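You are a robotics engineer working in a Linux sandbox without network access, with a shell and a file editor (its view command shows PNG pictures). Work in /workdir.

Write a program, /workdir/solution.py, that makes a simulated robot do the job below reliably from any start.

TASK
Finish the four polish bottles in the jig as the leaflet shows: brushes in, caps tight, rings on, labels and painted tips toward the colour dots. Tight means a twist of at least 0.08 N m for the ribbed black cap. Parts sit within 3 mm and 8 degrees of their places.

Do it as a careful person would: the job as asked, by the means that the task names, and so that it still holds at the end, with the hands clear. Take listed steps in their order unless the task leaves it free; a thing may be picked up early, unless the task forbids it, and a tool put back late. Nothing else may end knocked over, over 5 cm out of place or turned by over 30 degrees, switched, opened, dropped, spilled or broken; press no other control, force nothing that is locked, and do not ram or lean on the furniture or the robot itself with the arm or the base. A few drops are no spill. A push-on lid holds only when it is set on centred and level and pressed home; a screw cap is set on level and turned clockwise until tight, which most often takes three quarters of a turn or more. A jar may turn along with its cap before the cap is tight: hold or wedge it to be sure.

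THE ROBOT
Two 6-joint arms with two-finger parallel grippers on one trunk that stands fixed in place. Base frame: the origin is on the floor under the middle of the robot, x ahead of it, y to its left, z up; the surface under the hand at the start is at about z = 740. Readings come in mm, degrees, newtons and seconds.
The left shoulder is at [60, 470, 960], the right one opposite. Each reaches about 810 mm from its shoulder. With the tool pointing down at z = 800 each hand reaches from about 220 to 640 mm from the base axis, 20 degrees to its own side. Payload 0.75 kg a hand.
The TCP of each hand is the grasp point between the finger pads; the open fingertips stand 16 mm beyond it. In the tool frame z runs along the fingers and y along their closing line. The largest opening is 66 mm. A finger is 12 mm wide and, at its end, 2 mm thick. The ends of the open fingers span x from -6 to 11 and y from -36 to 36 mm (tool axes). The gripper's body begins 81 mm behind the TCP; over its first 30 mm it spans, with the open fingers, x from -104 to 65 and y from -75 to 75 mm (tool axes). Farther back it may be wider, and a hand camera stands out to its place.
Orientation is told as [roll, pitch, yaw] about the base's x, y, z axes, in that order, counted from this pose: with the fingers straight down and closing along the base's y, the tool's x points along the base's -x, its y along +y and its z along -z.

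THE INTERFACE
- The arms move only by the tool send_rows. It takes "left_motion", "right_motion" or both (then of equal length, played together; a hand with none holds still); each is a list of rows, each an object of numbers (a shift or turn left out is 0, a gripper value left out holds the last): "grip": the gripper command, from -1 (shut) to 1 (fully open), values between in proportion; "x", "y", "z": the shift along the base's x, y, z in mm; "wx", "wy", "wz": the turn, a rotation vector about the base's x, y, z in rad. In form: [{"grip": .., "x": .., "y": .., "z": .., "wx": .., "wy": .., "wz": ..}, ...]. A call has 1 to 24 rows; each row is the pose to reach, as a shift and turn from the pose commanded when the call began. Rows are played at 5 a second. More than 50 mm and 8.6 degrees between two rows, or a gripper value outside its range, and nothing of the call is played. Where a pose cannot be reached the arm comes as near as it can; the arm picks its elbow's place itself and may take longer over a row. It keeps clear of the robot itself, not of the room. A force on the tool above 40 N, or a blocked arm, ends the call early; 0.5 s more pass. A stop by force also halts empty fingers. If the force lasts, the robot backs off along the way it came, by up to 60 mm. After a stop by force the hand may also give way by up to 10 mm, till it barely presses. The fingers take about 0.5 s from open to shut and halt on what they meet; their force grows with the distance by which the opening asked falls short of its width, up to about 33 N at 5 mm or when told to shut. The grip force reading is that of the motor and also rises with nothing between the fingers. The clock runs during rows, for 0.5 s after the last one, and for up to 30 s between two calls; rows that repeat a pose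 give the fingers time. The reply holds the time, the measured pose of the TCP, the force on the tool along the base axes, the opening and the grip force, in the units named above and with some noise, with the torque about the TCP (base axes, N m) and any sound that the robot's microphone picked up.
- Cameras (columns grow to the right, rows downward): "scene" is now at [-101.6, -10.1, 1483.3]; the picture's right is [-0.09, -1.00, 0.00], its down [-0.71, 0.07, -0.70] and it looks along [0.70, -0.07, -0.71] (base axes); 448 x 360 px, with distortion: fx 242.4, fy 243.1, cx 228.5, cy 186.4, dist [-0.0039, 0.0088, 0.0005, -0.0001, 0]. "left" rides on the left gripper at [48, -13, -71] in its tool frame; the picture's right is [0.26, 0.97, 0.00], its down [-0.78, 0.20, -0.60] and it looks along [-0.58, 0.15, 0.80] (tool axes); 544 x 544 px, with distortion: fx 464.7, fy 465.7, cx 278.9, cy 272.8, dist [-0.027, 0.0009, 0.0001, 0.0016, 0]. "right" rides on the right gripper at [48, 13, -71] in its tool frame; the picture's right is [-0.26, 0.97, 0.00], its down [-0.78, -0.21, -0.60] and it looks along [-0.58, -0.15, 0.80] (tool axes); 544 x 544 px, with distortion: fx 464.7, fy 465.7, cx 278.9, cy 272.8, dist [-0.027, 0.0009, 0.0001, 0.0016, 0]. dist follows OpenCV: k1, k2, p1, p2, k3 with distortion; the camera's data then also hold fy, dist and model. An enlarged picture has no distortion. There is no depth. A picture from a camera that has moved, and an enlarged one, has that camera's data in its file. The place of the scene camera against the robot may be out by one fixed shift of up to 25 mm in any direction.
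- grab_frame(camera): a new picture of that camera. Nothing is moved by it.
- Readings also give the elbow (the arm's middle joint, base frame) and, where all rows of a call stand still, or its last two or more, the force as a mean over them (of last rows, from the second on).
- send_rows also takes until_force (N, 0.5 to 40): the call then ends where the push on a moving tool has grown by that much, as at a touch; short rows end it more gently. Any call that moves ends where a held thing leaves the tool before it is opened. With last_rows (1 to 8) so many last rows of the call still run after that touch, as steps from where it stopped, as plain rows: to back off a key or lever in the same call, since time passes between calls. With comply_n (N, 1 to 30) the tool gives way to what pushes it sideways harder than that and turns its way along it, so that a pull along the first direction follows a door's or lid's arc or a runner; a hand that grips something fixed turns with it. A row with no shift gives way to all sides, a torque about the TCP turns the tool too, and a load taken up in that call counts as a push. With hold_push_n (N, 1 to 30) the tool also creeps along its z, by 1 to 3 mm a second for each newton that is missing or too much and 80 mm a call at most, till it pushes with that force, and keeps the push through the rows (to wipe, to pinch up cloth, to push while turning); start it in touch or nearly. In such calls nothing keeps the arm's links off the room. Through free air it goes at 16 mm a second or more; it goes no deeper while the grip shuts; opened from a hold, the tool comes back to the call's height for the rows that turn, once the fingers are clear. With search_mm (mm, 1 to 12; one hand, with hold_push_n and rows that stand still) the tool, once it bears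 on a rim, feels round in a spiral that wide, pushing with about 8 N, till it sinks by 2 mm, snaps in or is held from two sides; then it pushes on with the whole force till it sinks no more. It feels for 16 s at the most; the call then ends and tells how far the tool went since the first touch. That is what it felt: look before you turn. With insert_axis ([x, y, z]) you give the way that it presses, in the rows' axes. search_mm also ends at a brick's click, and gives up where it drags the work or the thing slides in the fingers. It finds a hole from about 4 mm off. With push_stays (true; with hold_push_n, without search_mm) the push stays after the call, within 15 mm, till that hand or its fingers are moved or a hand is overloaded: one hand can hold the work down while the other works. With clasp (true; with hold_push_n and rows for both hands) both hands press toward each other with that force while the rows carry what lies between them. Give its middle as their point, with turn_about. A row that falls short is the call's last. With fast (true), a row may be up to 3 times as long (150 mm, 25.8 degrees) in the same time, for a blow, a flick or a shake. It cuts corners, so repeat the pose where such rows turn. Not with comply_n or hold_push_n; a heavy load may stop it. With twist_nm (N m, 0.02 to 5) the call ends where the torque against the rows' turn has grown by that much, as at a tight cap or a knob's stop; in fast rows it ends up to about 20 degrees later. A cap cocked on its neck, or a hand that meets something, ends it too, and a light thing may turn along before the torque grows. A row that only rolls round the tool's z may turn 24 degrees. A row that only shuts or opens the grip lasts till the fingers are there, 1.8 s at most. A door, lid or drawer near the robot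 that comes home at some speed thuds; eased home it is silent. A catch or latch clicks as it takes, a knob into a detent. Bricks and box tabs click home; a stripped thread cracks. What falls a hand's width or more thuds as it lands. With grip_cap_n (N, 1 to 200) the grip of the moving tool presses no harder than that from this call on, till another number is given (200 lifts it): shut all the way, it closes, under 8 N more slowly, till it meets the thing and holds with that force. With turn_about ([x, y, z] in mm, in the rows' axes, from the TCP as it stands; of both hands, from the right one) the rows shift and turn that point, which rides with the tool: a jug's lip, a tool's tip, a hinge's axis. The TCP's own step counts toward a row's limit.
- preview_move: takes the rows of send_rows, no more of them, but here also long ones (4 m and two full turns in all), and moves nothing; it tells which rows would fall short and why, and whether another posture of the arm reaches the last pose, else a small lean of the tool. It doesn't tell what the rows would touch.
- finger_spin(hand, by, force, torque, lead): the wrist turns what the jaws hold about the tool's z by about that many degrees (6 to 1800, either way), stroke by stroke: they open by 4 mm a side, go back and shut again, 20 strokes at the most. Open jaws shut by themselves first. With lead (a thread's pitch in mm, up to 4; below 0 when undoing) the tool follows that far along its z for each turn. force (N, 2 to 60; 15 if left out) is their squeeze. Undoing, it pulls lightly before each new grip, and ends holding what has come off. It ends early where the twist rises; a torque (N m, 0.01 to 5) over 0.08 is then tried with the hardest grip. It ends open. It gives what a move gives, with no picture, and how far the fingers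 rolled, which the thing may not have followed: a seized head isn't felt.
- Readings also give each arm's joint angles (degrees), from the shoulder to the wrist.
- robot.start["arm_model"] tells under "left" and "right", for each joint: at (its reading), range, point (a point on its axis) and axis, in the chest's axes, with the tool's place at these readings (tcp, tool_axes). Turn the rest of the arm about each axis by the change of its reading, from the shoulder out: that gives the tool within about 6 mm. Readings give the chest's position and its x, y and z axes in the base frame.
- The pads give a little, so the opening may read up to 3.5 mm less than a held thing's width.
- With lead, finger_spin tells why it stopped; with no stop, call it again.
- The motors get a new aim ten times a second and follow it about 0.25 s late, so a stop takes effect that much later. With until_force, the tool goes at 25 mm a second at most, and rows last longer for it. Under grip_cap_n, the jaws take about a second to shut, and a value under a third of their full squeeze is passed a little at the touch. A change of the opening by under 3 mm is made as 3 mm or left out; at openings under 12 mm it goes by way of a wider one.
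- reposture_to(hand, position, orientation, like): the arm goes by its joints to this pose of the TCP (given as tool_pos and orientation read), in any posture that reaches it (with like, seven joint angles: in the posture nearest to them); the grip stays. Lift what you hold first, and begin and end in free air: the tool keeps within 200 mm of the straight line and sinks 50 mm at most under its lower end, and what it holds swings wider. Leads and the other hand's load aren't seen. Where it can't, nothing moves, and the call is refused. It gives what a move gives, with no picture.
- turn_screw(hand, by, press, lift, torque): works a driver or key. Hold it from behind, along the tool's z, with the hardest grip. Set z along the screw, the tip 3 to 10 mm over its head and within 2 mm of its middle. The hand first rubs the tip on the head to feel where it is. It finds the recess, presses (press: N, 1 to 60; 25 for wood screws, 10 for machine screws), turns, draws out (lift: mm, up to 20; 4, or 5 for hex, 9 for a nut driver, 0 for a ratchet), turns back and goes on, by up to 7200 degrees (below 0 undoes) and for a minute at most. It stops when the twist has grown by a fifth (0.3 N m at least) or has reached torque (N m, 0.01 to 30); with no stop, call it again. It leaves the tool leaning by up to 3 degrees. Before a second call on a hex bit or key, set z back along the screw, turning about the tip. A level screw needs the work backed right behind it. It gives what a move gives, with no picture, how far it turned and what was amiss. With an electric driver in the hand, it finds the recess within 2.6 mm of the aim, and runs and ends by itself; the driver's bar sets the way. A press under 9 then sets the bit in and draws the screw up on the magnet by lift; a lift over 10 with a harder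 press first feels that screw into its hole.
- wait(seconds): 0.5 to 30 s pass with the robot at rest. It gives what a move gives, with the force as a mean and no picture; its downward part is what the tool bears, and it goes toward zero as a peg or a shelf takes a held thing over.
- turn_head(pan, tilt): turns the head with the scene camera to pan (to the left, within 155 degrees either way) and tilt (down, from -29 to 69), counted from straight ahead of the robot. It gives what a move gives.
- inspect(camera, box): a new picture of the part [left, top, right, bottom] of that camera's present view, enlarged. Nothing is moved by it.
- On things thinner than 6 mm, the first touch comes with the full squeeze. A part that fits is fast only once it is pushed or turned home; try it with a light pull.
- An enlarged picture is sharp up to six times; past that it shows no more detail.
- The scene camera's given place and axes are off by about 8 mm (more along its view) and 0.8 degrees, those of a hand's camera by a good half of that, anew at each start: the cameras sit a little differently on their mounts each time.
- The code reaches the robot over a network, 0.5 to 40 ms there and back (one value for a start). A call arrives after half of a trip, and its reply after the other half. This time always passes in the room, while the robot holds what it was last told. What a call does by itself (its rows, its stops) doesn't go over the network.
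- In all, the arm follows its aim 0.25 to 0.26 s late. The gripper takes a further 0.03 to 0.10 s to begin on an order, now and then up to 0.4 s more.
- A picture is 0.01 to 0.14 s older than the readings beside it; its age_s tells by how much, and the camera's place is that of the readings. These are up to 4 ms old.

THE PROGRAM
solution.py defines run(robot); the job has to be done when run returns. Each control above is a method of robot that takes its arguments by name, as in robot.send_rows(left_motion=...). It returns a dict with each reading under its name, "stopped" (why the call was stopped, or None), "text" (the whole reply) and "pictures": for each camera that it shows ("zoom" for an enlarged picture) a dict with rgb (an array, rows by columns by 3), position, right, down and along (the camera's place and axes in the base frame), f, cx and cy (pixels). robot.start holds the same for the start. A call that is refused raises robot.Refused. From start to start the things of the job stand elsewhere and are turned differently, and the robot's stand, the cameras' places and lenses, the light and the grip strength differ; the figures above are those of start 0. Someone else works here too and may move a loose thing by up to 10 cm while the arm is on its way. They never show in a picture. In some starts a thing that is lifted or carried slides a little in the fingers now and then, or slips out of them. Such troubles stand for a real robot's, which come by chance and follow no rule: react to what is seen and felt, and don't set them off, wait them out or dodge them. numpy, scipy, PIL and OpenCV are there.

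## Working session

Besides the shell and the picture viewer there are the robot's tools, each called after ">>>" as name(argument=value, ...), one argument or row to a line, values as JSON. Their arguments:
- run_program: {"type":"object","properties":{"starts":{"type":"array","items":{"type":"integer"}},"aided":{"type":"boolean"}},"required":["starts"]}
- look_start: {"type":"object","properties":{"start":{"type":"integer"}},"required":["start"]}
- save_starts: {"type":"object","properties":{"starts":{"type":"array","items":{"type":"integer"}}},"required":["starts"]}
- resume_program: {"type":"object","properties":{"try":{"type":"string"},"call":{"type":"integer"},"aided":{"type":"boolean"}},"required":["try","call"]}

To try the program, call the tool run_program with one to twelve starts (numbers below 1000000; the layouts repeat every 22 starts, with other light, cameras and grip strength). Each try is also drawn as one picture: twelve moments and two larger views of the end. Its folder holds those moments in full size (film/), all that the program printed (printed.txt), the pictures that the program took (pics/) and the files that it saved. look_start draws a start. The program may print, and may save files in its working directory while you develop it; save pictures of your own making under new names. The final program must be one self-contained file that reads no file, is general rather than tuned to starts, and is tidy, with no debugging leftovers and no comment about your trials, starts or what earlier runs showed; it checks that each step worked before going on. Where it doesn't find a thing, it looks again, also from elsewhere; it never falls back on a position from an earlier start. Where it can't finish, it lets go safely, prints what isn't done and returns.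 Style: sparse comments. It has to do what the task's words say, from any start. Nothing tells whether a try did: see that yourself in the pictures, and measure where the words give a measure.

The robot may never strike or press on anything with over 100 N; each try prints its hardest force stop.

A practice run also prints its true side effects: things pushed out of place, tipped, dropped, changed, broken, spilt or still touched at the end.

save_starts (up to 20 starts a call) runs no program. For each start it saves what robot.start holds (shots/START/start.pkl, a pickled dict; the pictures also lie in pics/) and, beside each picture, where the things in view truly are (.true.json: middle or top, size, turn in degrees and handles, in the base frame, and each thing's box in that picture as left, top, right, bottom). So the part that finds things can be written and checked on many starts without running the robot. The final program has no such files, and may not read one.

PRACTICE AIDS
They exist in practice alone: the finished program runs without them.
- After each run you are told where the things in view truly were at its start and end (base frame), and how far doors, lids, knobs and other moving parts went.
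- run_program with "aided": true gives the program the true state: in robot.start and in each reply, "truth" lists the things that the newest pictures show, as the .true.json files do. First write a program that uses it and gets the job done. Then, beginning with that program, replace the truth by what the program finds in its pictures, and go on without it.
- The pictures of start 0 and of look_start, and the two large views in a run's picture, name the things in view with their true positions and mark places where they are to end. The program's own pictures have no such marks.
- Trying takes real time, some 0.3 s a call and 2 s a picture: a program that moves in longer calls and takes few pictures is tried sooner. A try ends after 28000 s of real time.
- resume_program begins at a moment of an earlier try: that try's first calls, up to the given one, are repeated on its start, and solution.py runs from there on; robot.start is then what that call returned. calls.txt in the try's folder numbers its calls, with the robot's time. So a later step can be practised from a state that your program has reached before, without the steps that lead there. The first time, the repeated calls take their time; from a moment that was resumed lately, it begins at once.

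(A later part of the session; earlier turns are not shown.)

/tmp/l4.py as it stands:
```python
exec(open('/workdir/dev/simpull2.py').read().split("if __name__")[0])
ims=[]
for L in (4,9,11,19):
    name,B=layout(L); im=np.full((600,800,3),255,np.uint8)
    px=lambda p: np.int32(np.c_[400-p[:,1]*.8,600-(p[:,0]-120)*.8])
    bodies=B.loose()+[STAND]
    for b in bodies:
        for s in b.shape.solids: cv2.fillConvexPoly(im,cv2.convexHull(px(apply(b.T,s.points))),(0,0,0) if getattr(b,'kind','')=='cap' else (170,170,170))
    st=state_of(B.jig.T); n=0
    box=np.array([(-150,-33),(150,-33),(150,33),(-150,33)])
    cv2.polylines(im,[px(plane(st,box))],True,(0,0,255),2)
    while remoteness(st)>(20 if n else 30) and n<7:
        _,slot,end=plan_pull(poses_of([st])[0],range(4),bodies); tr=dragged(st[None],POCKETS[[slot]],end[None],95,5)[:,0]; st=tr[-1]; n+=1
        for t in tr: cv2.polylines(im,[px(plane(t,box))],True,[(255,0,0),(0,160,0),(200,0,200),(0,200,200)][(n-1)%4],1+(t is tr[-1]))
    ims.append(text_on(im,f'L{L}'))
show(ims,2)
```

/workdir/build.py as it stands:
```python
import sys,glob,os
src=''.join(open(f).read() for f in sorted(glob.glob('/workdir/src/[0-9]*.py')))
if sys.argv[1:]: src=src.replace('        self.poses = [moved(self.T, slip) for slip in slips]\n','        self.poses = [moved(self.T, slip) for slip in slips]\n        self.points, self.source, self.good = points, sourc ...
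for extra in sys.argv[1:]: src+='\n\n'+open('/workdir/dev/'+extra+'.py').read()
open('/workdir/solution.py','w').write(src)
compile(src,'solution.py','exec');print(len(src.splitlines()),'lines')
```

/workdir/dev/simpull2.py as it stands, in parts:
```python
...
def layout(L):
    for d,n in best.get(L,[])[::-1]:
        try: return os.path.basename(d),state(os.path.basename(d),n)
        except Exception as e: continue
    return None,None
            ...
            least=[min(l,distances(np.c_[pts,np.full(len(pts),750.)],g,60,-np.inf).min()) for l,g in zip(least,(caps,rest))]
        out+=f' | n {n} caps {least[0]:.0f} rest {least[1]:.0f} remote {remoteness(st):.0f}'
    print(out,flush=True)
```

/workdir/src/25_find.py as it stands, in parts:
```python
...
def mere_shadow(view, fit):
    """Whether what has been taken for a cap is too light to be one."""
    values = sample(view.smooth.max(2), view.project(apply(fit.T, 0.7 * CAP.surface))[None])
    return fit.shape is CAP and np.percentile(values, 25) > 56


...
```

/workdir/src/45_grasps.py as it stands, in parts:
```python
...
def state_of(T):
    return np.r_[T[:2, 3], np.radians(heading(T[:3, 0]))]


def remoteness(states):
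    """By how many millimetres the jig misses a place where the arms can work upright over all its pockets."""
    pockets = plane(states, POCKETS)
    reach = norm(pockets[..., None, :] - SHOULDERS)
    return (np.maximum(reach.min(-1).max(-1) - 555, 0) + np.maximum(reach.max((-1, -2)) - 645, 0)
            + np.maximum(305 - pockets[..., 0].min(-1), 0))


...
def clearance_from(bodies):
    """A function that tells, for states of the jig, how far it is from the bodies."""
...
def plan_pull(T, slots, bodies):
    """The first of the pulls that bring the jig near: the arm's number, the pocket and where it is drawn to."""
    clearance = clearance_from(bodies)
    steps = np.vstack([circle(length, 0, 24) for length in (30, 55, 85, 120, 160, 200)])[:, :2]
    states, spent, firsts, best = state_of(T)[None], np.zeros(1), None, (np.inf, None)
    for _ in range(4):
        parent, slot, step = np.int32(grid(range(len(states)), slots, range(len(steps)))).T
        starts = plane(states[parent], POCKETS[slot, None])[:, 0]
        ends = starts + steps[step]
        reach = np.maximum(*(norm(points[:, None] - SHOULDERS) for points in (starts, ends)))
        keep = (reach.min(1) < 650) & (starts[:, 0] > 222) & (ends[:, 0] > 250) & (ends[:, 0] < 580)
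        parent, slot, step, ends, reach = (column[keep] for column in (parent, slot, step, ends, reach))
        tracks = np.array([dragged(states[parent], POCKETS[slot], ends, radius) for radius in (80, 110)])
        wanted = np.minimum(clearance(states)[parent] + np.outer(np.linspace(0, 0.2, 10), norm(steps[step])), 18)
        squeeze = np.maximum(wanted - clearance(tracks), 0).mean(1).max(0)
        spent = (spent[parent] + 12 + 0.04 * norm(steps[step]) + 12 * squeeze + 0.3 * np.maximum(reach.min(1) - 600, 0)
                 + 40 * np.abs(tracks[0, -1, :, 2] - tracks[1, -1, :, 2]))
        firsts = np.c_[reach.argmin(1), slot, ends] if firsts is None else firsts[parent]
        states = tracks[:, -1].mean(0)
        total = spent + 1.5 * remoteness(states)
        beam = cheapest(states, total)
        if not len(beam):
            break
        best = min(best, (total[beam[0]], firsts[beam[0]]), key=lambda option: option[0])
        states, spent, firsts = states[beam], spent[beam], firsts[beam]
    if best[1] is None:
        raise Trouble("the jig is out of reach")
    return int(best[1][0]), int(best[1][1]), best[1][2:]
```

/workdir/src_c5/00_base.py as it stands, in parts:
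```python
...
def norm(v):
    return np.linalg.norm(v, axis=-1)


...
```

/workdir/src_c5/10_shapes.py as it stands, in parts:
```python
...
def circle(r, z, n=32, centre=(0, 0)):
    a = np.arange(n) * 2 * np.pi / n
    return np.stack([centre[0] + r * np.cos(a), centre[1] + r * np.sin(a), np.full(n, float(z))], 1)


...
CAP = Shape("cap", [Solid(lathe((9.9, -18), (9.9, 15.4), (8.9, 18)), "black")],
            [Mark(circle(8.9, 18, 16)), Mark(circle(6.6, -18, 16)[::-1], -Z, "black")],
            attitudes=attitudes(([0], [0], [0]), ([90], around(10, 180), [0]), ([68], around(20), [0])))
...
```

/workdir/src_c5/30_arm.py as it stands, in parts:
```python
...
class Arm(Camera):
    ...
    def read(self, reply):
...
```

```bash
cd /workdir; sed -i 's/np.percentile(values, 25) > 56/np.percentile(values, 25) > 51/' src/25_find.py; sed -i "s/    for d,n in best.get(L,\[\])\[::-1\]:/    for d,n in [x for x in best.get(L,[])[::-1] if not re.search('2204|2209|2214|2112',x[0])]:/" dev/simpull2.py; (python3 dev/simpull2.py 0 2 > /tmp/a0 2>&1 & python3 dev/simpull2.py 1 2 > /tmp/a1 2>&1; wait); cat /tmp/a0 /tmp/a1 | sort -V; python3 /tmp/l4.py
```

```text
L0 060_start0 | n 2 caps 60 rest 37 remote 7 | n 2 caps 60 rest 37 remote 8
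L1 066_start2201 | n 2 caps 49 rest 38 remote 4 | n 2 caps 60 rest 43 remote 12
L2 066_start2202 | n 2 caps 60 rest 56 remote 5 | n 2 caps 60 rest 55 remote 13
L3 061_start2115 | n 3 caps 37 rest 24 remote 0 | n 2 caps 48 rest 24 remote 13
L4 048_start158 | n 3 caps 60 rest 37 remote 0 | n 3 caps 60 rest 32 remote 0
L5 061_start2117 | n 2 caps 37 rest 41 remote 6 | n 2 caps 43 rest 42 remote 12
L6 066_start2206 | n 3 caps 48 rest 53 remote 6 | n 3 caps 60 rest 52 remote 0
L7 066_start2207 | n 2 caps 60 rest 56 remote 3 | n 2 caps 60 rest 54 remote 3
L8 061_start2120 | n 2 caps 60 rest 32 remote 0 | n 3 caps 60 rest 28 remote 1
L9 047_start141 | n 3 caps 46 rest 42 remote 1 | n 4 caps 44 rest 30 remote 5
L10 061_start2122 | n 2 caps 60 rest 52 remote 9 | n 2 caps 60 rest 52 remote 0
L11 066_start2211 | n 3 caps 48 rest 37 remote 0 | n 3 caps 48 rest 37 remote 0
L12 066_start2212 | n 2 caps 60 rest 37 remote 0 | n 2 caps 60 rest 37 remote 14
L13 061_start2125 | n 2 caps 60 rest 31 remote 16 | n 3 caps 58 rest 33 remote 1
L14 047_start146 | n 2 caps 60 rest 39 remote 6 | n 2 caps 60 rest 38 remote 2
L15 066_start2215 | n 2 caps 60 rest 34 remote 14 | n 2 caps 60 rest 34 remote 1
L16 061_start2128 | n 3 caps 60 rest 42 remote 0 | n 3 caps 60 rest 39 remote 0
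L17 066_start2217 | n 2 caps 60 rest 58 remote 0 | n 2 caps 60 rest 56 remote 7
L18 061_start2130 | n 2 caps 60 rest 25 remote 5 | n 2 caps 60 rest 39 remote 10
L19 066_start2219 | n 2 caps 18 rest 28 remote 0 | n 2 caps 18 rest 27 remote 0
L20 048_start152 | n 2 caps 60 rest 25 remote 5 | n 2 caps 60 rest 24 remote 16
L21 048_start153 | n 2 caps 52 rest 10 remote 0 | n 2 caps 50 rest 12 remote 9
```

View /workdir/m1.png

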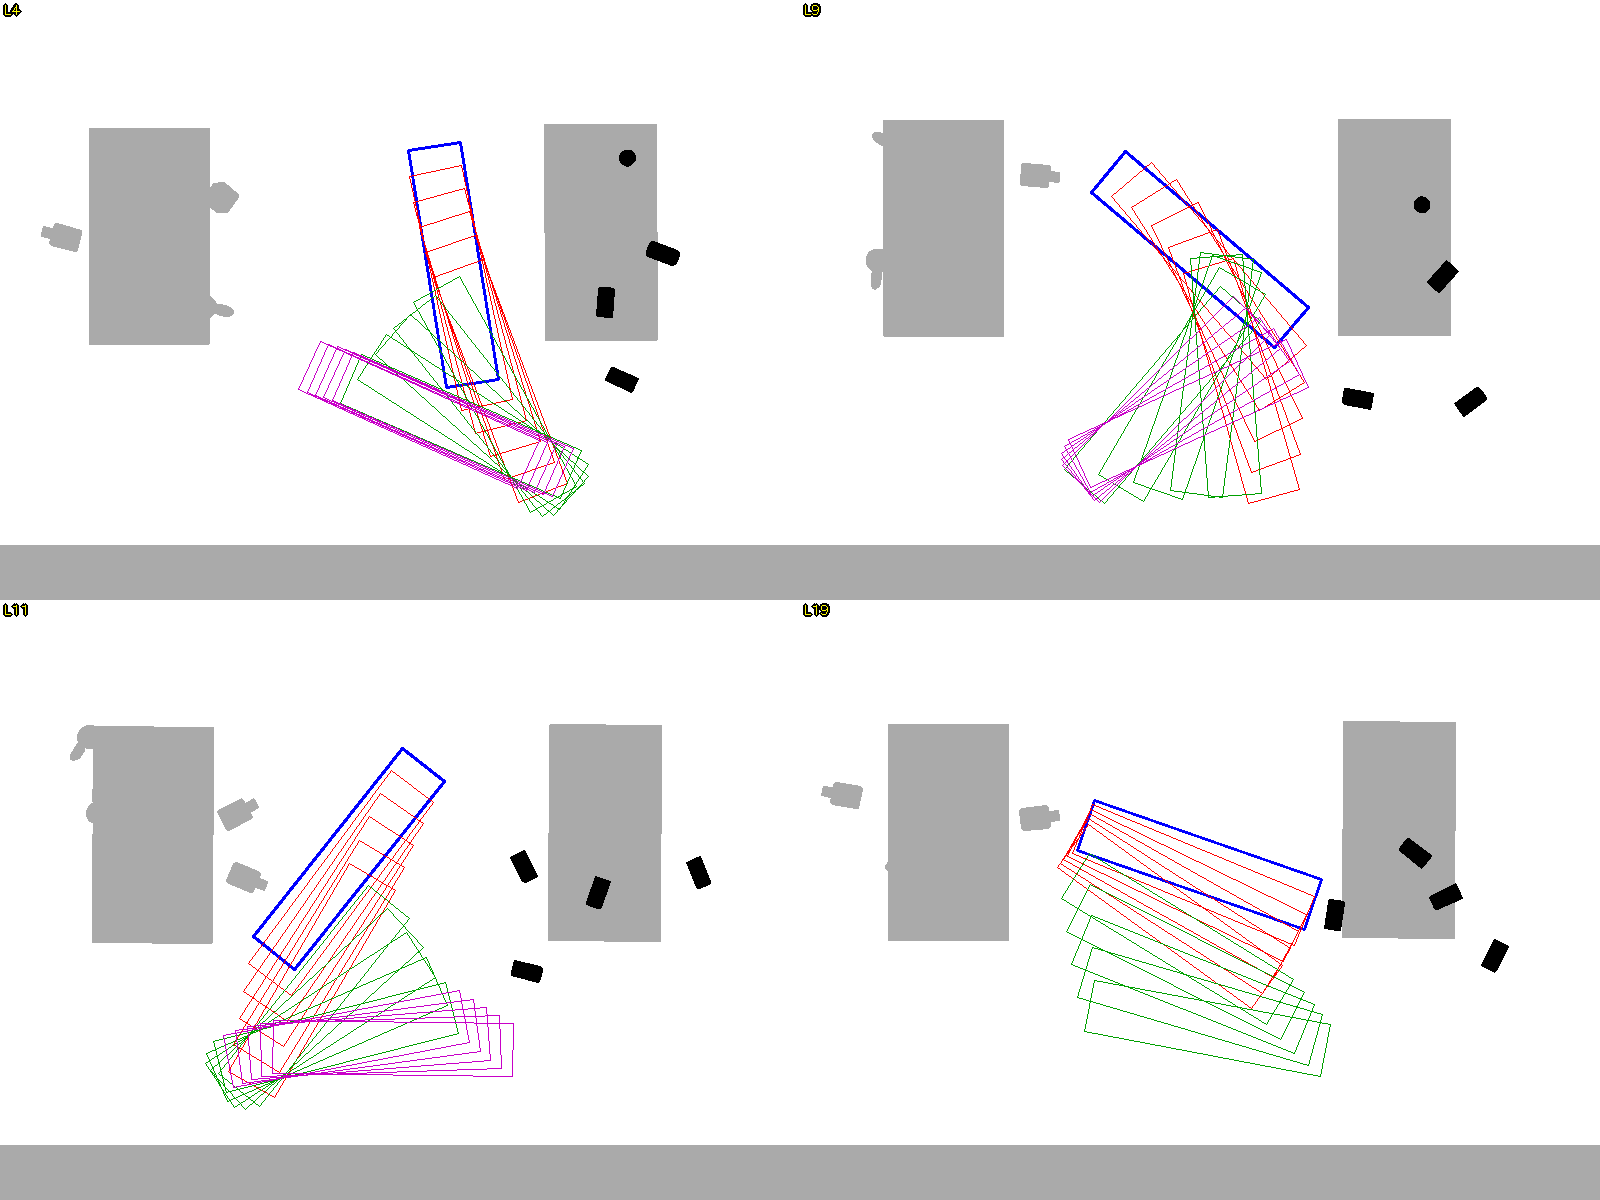

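```bash
cd /workdir; cp src_c5/45_grasps.py src/45_grasps.py; python3 - <<'E'
def rep(f,a,b):
    s=open(f).read(); assert s.count(a)==1,(f,a,s.count(a)); open(f,'w').write(s.replace(a,b))
f='src/45_grasps.py'
rep(f,'''    clearance = clearance_from(bodies)
    steps = np.vstack([circle(length''','''    caps = [body for body in bodies if body.shape is CAP]  # they roll far at the lightest touch
    berths = ((clearance_from(bodies), 18, 12), (clearance_from(caps), 36, 3))
    steps = np.vstack([circle(length''')
rep(f,'''        wanted = np.minimum(clearance(states)[parent] + np.outer(np.linspace(0, 0.2, 10), norm(steps[step])), 18)
        squeeze = np.maximum(wanted - clearance(tracks), 0).mean(1).max(0)
        spent = (spent[parent] + 12 + 0.04 * norm(steps[step]) + 12 * squeeze + 0.3 * np.maximum(reach.min(1) - 600, 0)
''','''        squeeze, gain = 0.0, np.outer(np.linspace(0, 0.2, 10), norm(steps[step]))
        for clearance, berth, weight in berths:
            wanted = np.minimum(clearance(states)[parent] + gain, berth)
            squeeze = squeeze + weight * np.maximum(wanted - clearance(tracks), 0).mean(1).max(0)
        spent = (spent[parent] + 12 + 0.04 * norm(steps[step]) + squeeze + 0.3 * np.maximum(reach.min(1) - 600, 0)
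''')
E
(python3 dev/simpull2.py 0 2 > /tmp/a0 2>&1 & python3 dev/simpull2.py 1 2 > /tmp/a1 2>&1; wait); cat /tmp/a0 /tmp/a1 | sort -V; sed -i 's/(4,9,11,19)/(6,9,11,21)/' /tmp/l4.py; python3 /tmp/l4.py
```

```text
L0 060_start0 | n 2 caps 60 rest 37 remote 7 | n 2 caps 60 rest 37 remote 8
L1 066_start2201 | n 2 caps 49 rest 38 remote 4 | n 2 caps 60 rest 43 remote 12
L2 066_start2202 | n 2 caps 60 rest 56 remote 5 | n 2 caps 60 rest 55 remote 13
L3 061_start2115 | n 3 caps 37 rest 24 remote 0 | n 2 caps 48 rest 24 remote 13
L4 048_start158 | n 3 caps 60 rest 37 remote 0 | n 3 caps 60 rest 32 remote 0
L5 061_start2117 | n 2 caps 37 rest 41 remote 6 | n 2 caps 43 rest 42 remote 12
L6 066_start2206 | n 3 caps 53 rest 60 remote 0 | n 2 caps 46 rest 49 remote 9
L7 066_start2207 | n 2 caps 60 rest 56 remote 3 | n 2 caps 60 rest 54 remote 3
L8 061_start2120 | n 2 caps 60 rest 32 remote 0 | n 3 caps 60 rest 28 remote 1
L9 047_start141 | n 3 caps 46 rest 42 remote 1 | n 4 caps 45 rest 30 remote 10
L10 061_start2122 | n 2 caps 60 rest 52 remote 9 | n 2 caps 60 rest 52 remote 0
L11 066_start2211 | n 2 caps 18 rest 27 remote 4 | n 2 caps 18 rest 27 remote 13
L12 066_start2212 | n 2 caps 60 rest 37 remote 0 | n 2 caps 60 rest 37 remote 14
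L13 061_start2125 | n 2 caps 60 rest 31 remote 16 | n 3 caps 58 rest 33 remote 1
L14 047_start146 | n 2 caps 60 rest 39 remote 6 | n 2 caps 60 rest 38 remote 2
L15 066_start2215 | n 2 caps 60 rest 34 remote 14 | n 2 caps 60 rest 34 remote 1
L16 061_start2128 | n 3 caps 60 rest 42 remote 0 | n 3 caps 60 rest 39 remote 0
L17 066_start2217 | n 2 caps 60 rest 58 remote 0 | n 2 caps 60 rest 56 remote 7
L18 061_start2130 | n 2 caps 60 rest 25 remote 5 | n 2 caps 60 rest 39 remote 10
L19 066_start2219 | n 2 caps 18 rest 28 remote 0 | n 2 caps 18 rest 27 remote 0
L20 048_start152 | n 2 caps 60 rest 25 remote 5 | n 2 caps 60 rest 24 remote 16
L21 048_start153 | n 2 caps 32 rest 29 remote 4 | n 2 caps 31 rest 28 remote 0
```

View /workdir/m1.png

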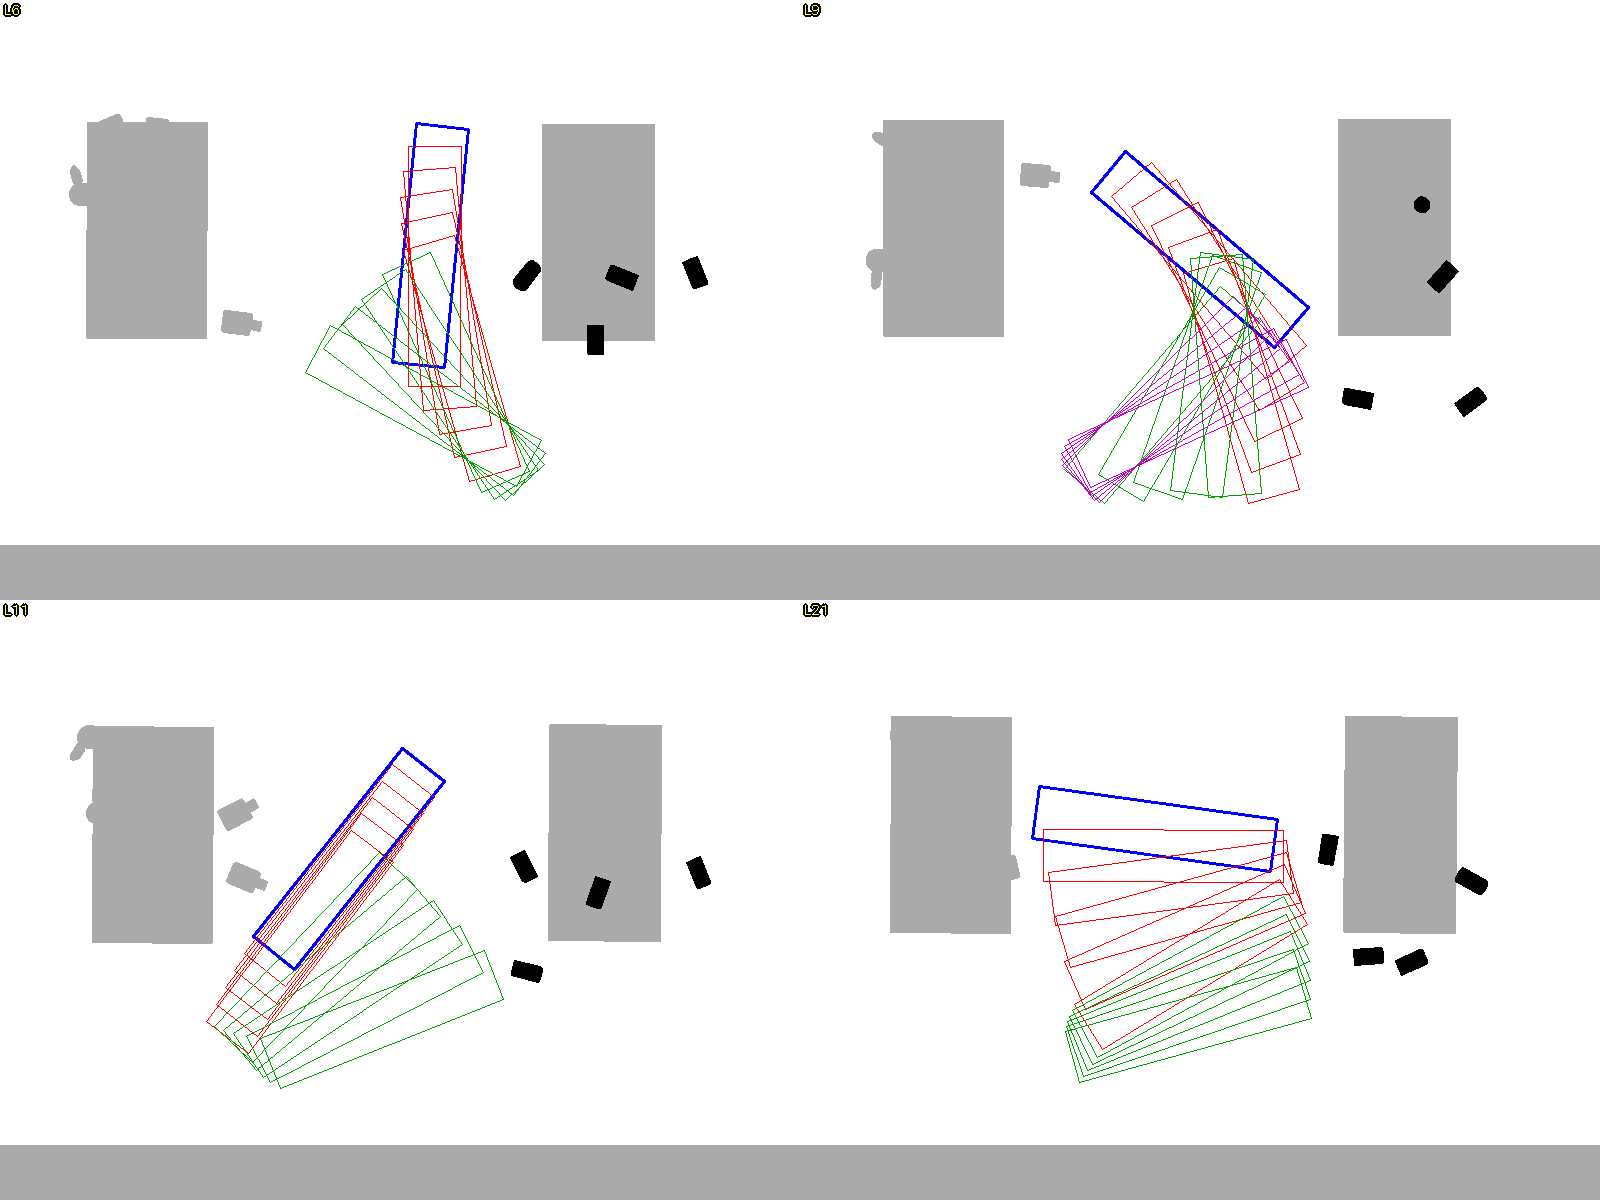

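```bash
cd /workdir; python3 - <<'E'
def rep(f,a,b):
    s=open(f).read(); assert s.count(a)==1,(f,a,s.count(a)); open(f,'w').write(s.replace(a,b))
f='src/45_grasps.py'
rep(f,'(clearance_from(caps), 36, 3))','(clearance_from(caps), 36, 7))')
rep(f,'''                 + 40 * np.abs(tracks[0, -1, :, 2] - tracks[1, -1, :, 2]))''','''                 + 40 * np.abs(tracks[0, -1, :, 2] - tracks[1, -1, :, 2])
                 + 10 * np.abs(tracks[0, -1, :, 2] - states[parent, 2]))''')
rep('dev/simpull2.py',"remote {remoteness(st):.0f}'","remote {remoteness(st):.0f} turned {np.degrees(st[2]-state_of(B.jig.T)[2]):.0f}'")
E
(python3 dev/simpull2.py 0 2 > /tmp/a0 2>&1 & python3 dev/simpull2.py 1 2 > /tmp/a1 2>&1; wait); cat /tmp/a0 /tmp/a1 | sort -V > /tmp/new; python3 /tmp/l4.py; cp src/45_grasps.py /tmp/45.py; cp src_c5/45_grasps.py src/; (python3 dev/simpull2.py 0 2 > /tmp/a0 2>&1 & python3 dev/simpull2.py 1 2 > /tmp/a1 2>&1; wait); cp /tmp/45.py src/45_grasps.py; cat /tmp/a0 /tmp/a1 | sort -V > /tmp/old; diff /tmp/old /tmp/new
```

```text
4,5c4,5
< L3 061_start2115 | n 3 caps 37 rest 24 remote 0 turned 23 | n 2 caps 48 rest 24 remote 13 turned 29
< L4 048_start158 | n 3 caps 60 rest 37 remote 0 turned 59 | n 3 caps 60 rest 32 remote 0 turned 67
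---
> L3 061_start2115 | n 2 caps 49 rest 33 remote 0 turned 25 | n 2 caps 33 rest 20 remote 0 turned 16
> L4 048_start158 | n 3 caps 60 rest 37 remote 0 turned 59 | n 3 caps 60 rest 32 remote 3 turned 55
7c7
< L6 066_start2206 | n 3 caps 39 rest 38 remote 4 turned 76 | n 3 caps 28 rest 31 remote 14 turned 86
---
> L6 066_start2206 | n 3 caps 48 rest 53 remote 6 turned -68 | n 3 caps 60 rest 52 remote 0 turned -67
10c10
< L9 047_start141 | n 3 caps 17 rest 30 remote 7 turned 14 | n 3 caps 16 rest 28 remote 6 turned 12
---
> L9 047_start141 | n 3 caps 44 rest 38 remote 1 turned 22 | n 3 caps 35 rest 28 remote 0 turned 22
12,14c12,14
< L11 066_start2211 | n 2 caps 18 rest 27 remote 4 turned -35 | n 2 caps 18 rest 27 remote 13 turned -25
< L12 066_start2212 | n 2 caps 60 rest 37 remote 0 turned 13 | n 2 caps 60 rest 37 remote 14 turned 19
< L13 061_start2125 | n 2 caps 60 rest 31 remote 16 turned 73 | n 3 caps 58 rest 33 remote 1 turned 75
---
> L11 066_start2211 | n 2 caps 40 rest 28 remote 19 turned -24 | n 2 caps 47 rest 28 remote 16 turned -17
> L12 066_start2212 | n 2 caps 60 rest 17 remote 2 turned -16 | n 2 caps 60 rest 18 remote 12 turned -19
> L13 061_start2125 | n 3 caps 56 rest 36 remote 0 turned 75 | n 3 caps 38 rest 38 remote 0 turned 91
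16,17c16,17
< L15 066_start2215 | n 2 caps 60 rest 34 remote 14 turned 29 | n 2 caps 60 rest 34 remote 1 turned 24
< L16 061_start2128 | n 3 caps 60 rest 42 remote 0 turned 53 | n 3 caps 60 rest 39 remote 0 turned 69
---
> L15 066_start2215 | n 2 caps 58 rest 42 remote 0 turned 27 | n 2 caps 60 rest 42 remote 12 turned 17
> L16 061_start2128 | n 3 caps 60 rest 30 remote 2 turned 54 | n 3 caps 60 rest 31 remote 15 turned 60
```

View /workdir/m1.png

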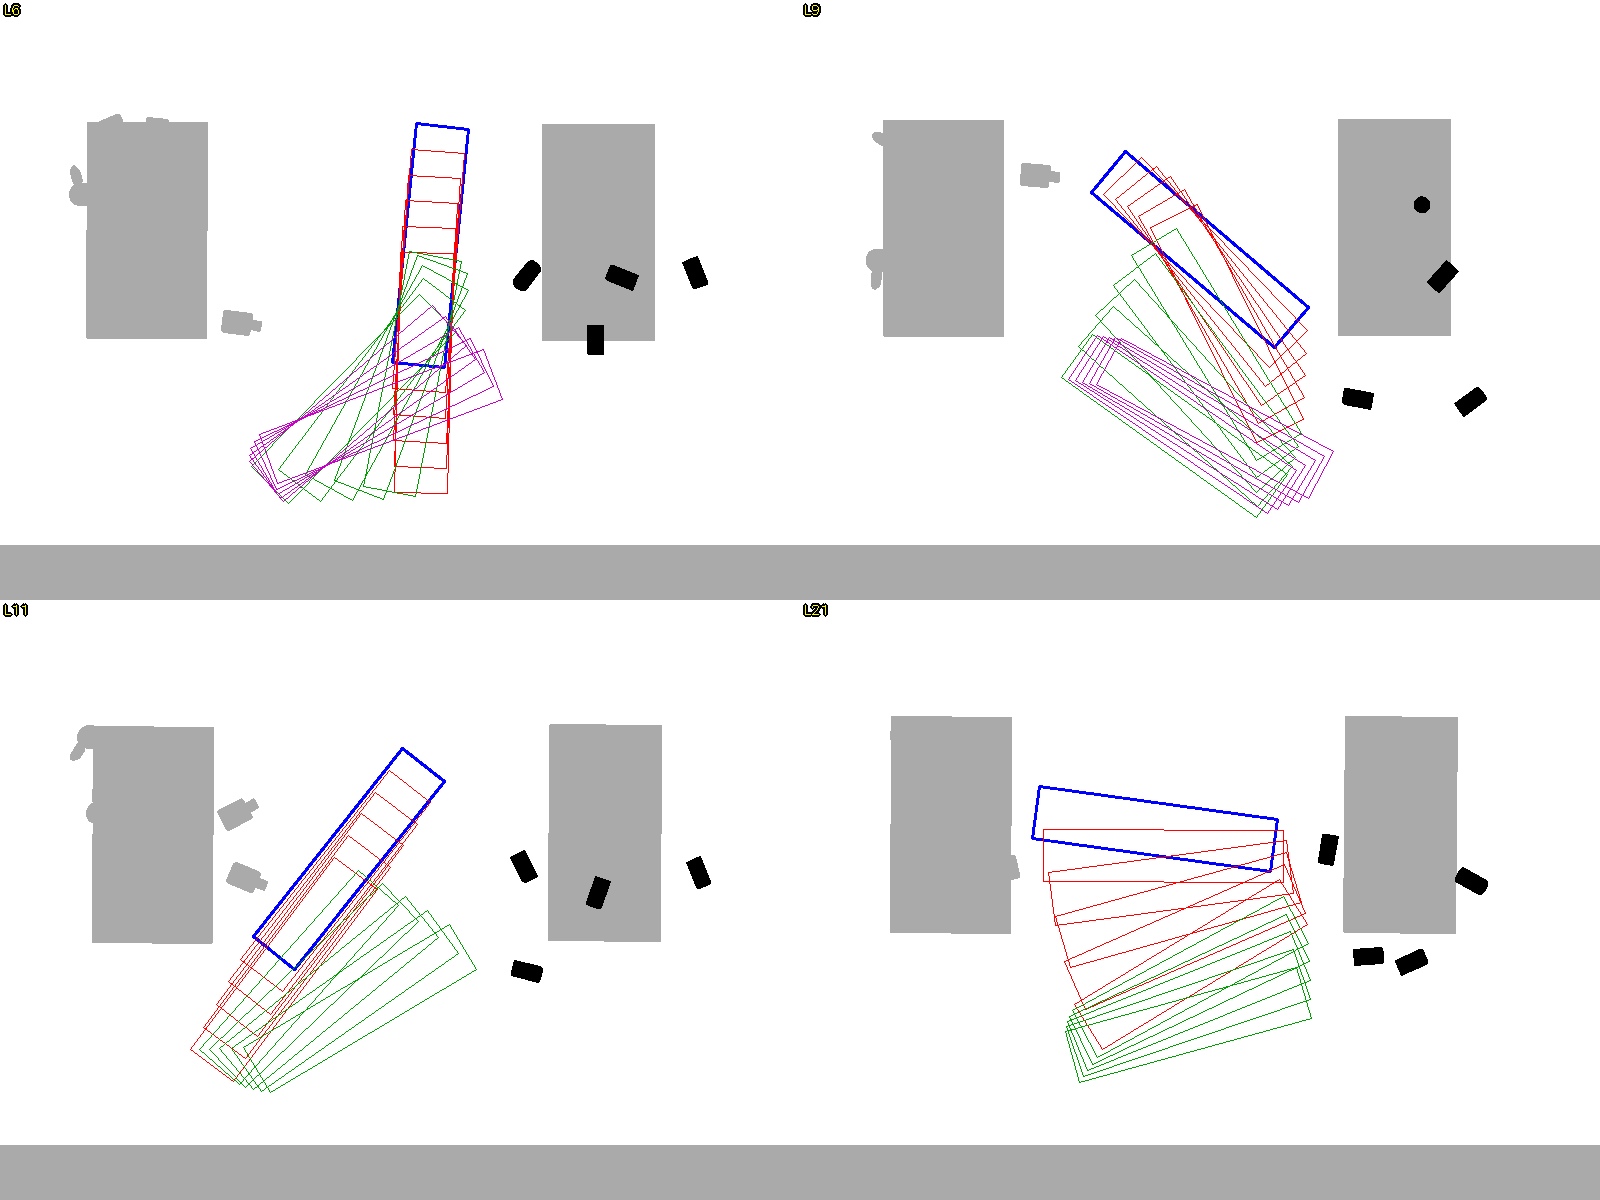

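```bash
cd /workdir; cat dev/back.py | head -30; python3 build.py log trace back; df -h /workdir | tail -1
```

```text
def jig_truth():
    t = truth('capping')
    return t[0] if t else None
_push = Job.push
def push(self, arm, side, slant, length, touch):
    shifts = pushed(side, slant, length)
    T0 = self.jig.T
    tools, costs = touches(side); way = [i for i, x in enumerate(tools) if np.allclose(x, touch)][0]
    say('PUSH', arm.name, side, 'shift', shifts[-1] * (1, 1, 57.3), 'cost %.1f' % costs[way], 'tilt %.0f' % angle(touch[:3, 2], -Z), 'from', brief(T0), 'astray %.0f' % astray(state_of(T0), self.home), 'home', self.home * (1, 1, 57.3))
    LOG['pushing'] = True
    try: _push(self, arm, side, slant, length, touch)
    finally: LOG['pushing'] = False
    say('  expect', brief(self.jig.T))
Job.push = push
_line = Arm.line
def line(self, T, *a, **k):
    r = _line(self, T, *a, **k)
    if LOG.get('pushing'): say('    line miss', np.round(self.miss(T), 1), 'tip', apply(self.tool(), PAD).round(1), 'z %.1f' % apply(self.tool(), finger_points(0))[:, 2].min(), 'F', self.force)
    return r
Arm.line = line
_sj = Bench.sight_jig
def sj(self, view, *a, **k):
    T0 = self.jig.T; r = _sj(self, view, *a, **k)
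    if LOG.get('pushing'): say('   hover sight', view.camera.name, r and f'{r.score:.2f} n{r.count} change {np.round(gap(r.T, T0, apply(view.camera.tool() if view.camera.name != "scene" else T0, PAD)), 1)} sd {np.sqrt(np.diag(r.cov)).round(1)}')
    return r
Bench.sight_jig = sj
_rj = Job.return_jig
def rj(self):
    if not LOG.get('rj'):
        LOG['rj'] = True; self.overlook(self.jig.at, 190); say('BEFORE', jig_truth(), [(t[1], t[2]) for t in truth('swatch')], [t[1] for t in truth('square')])
2809 lines
/dev/vda        252G   30G   52G  37% /
```

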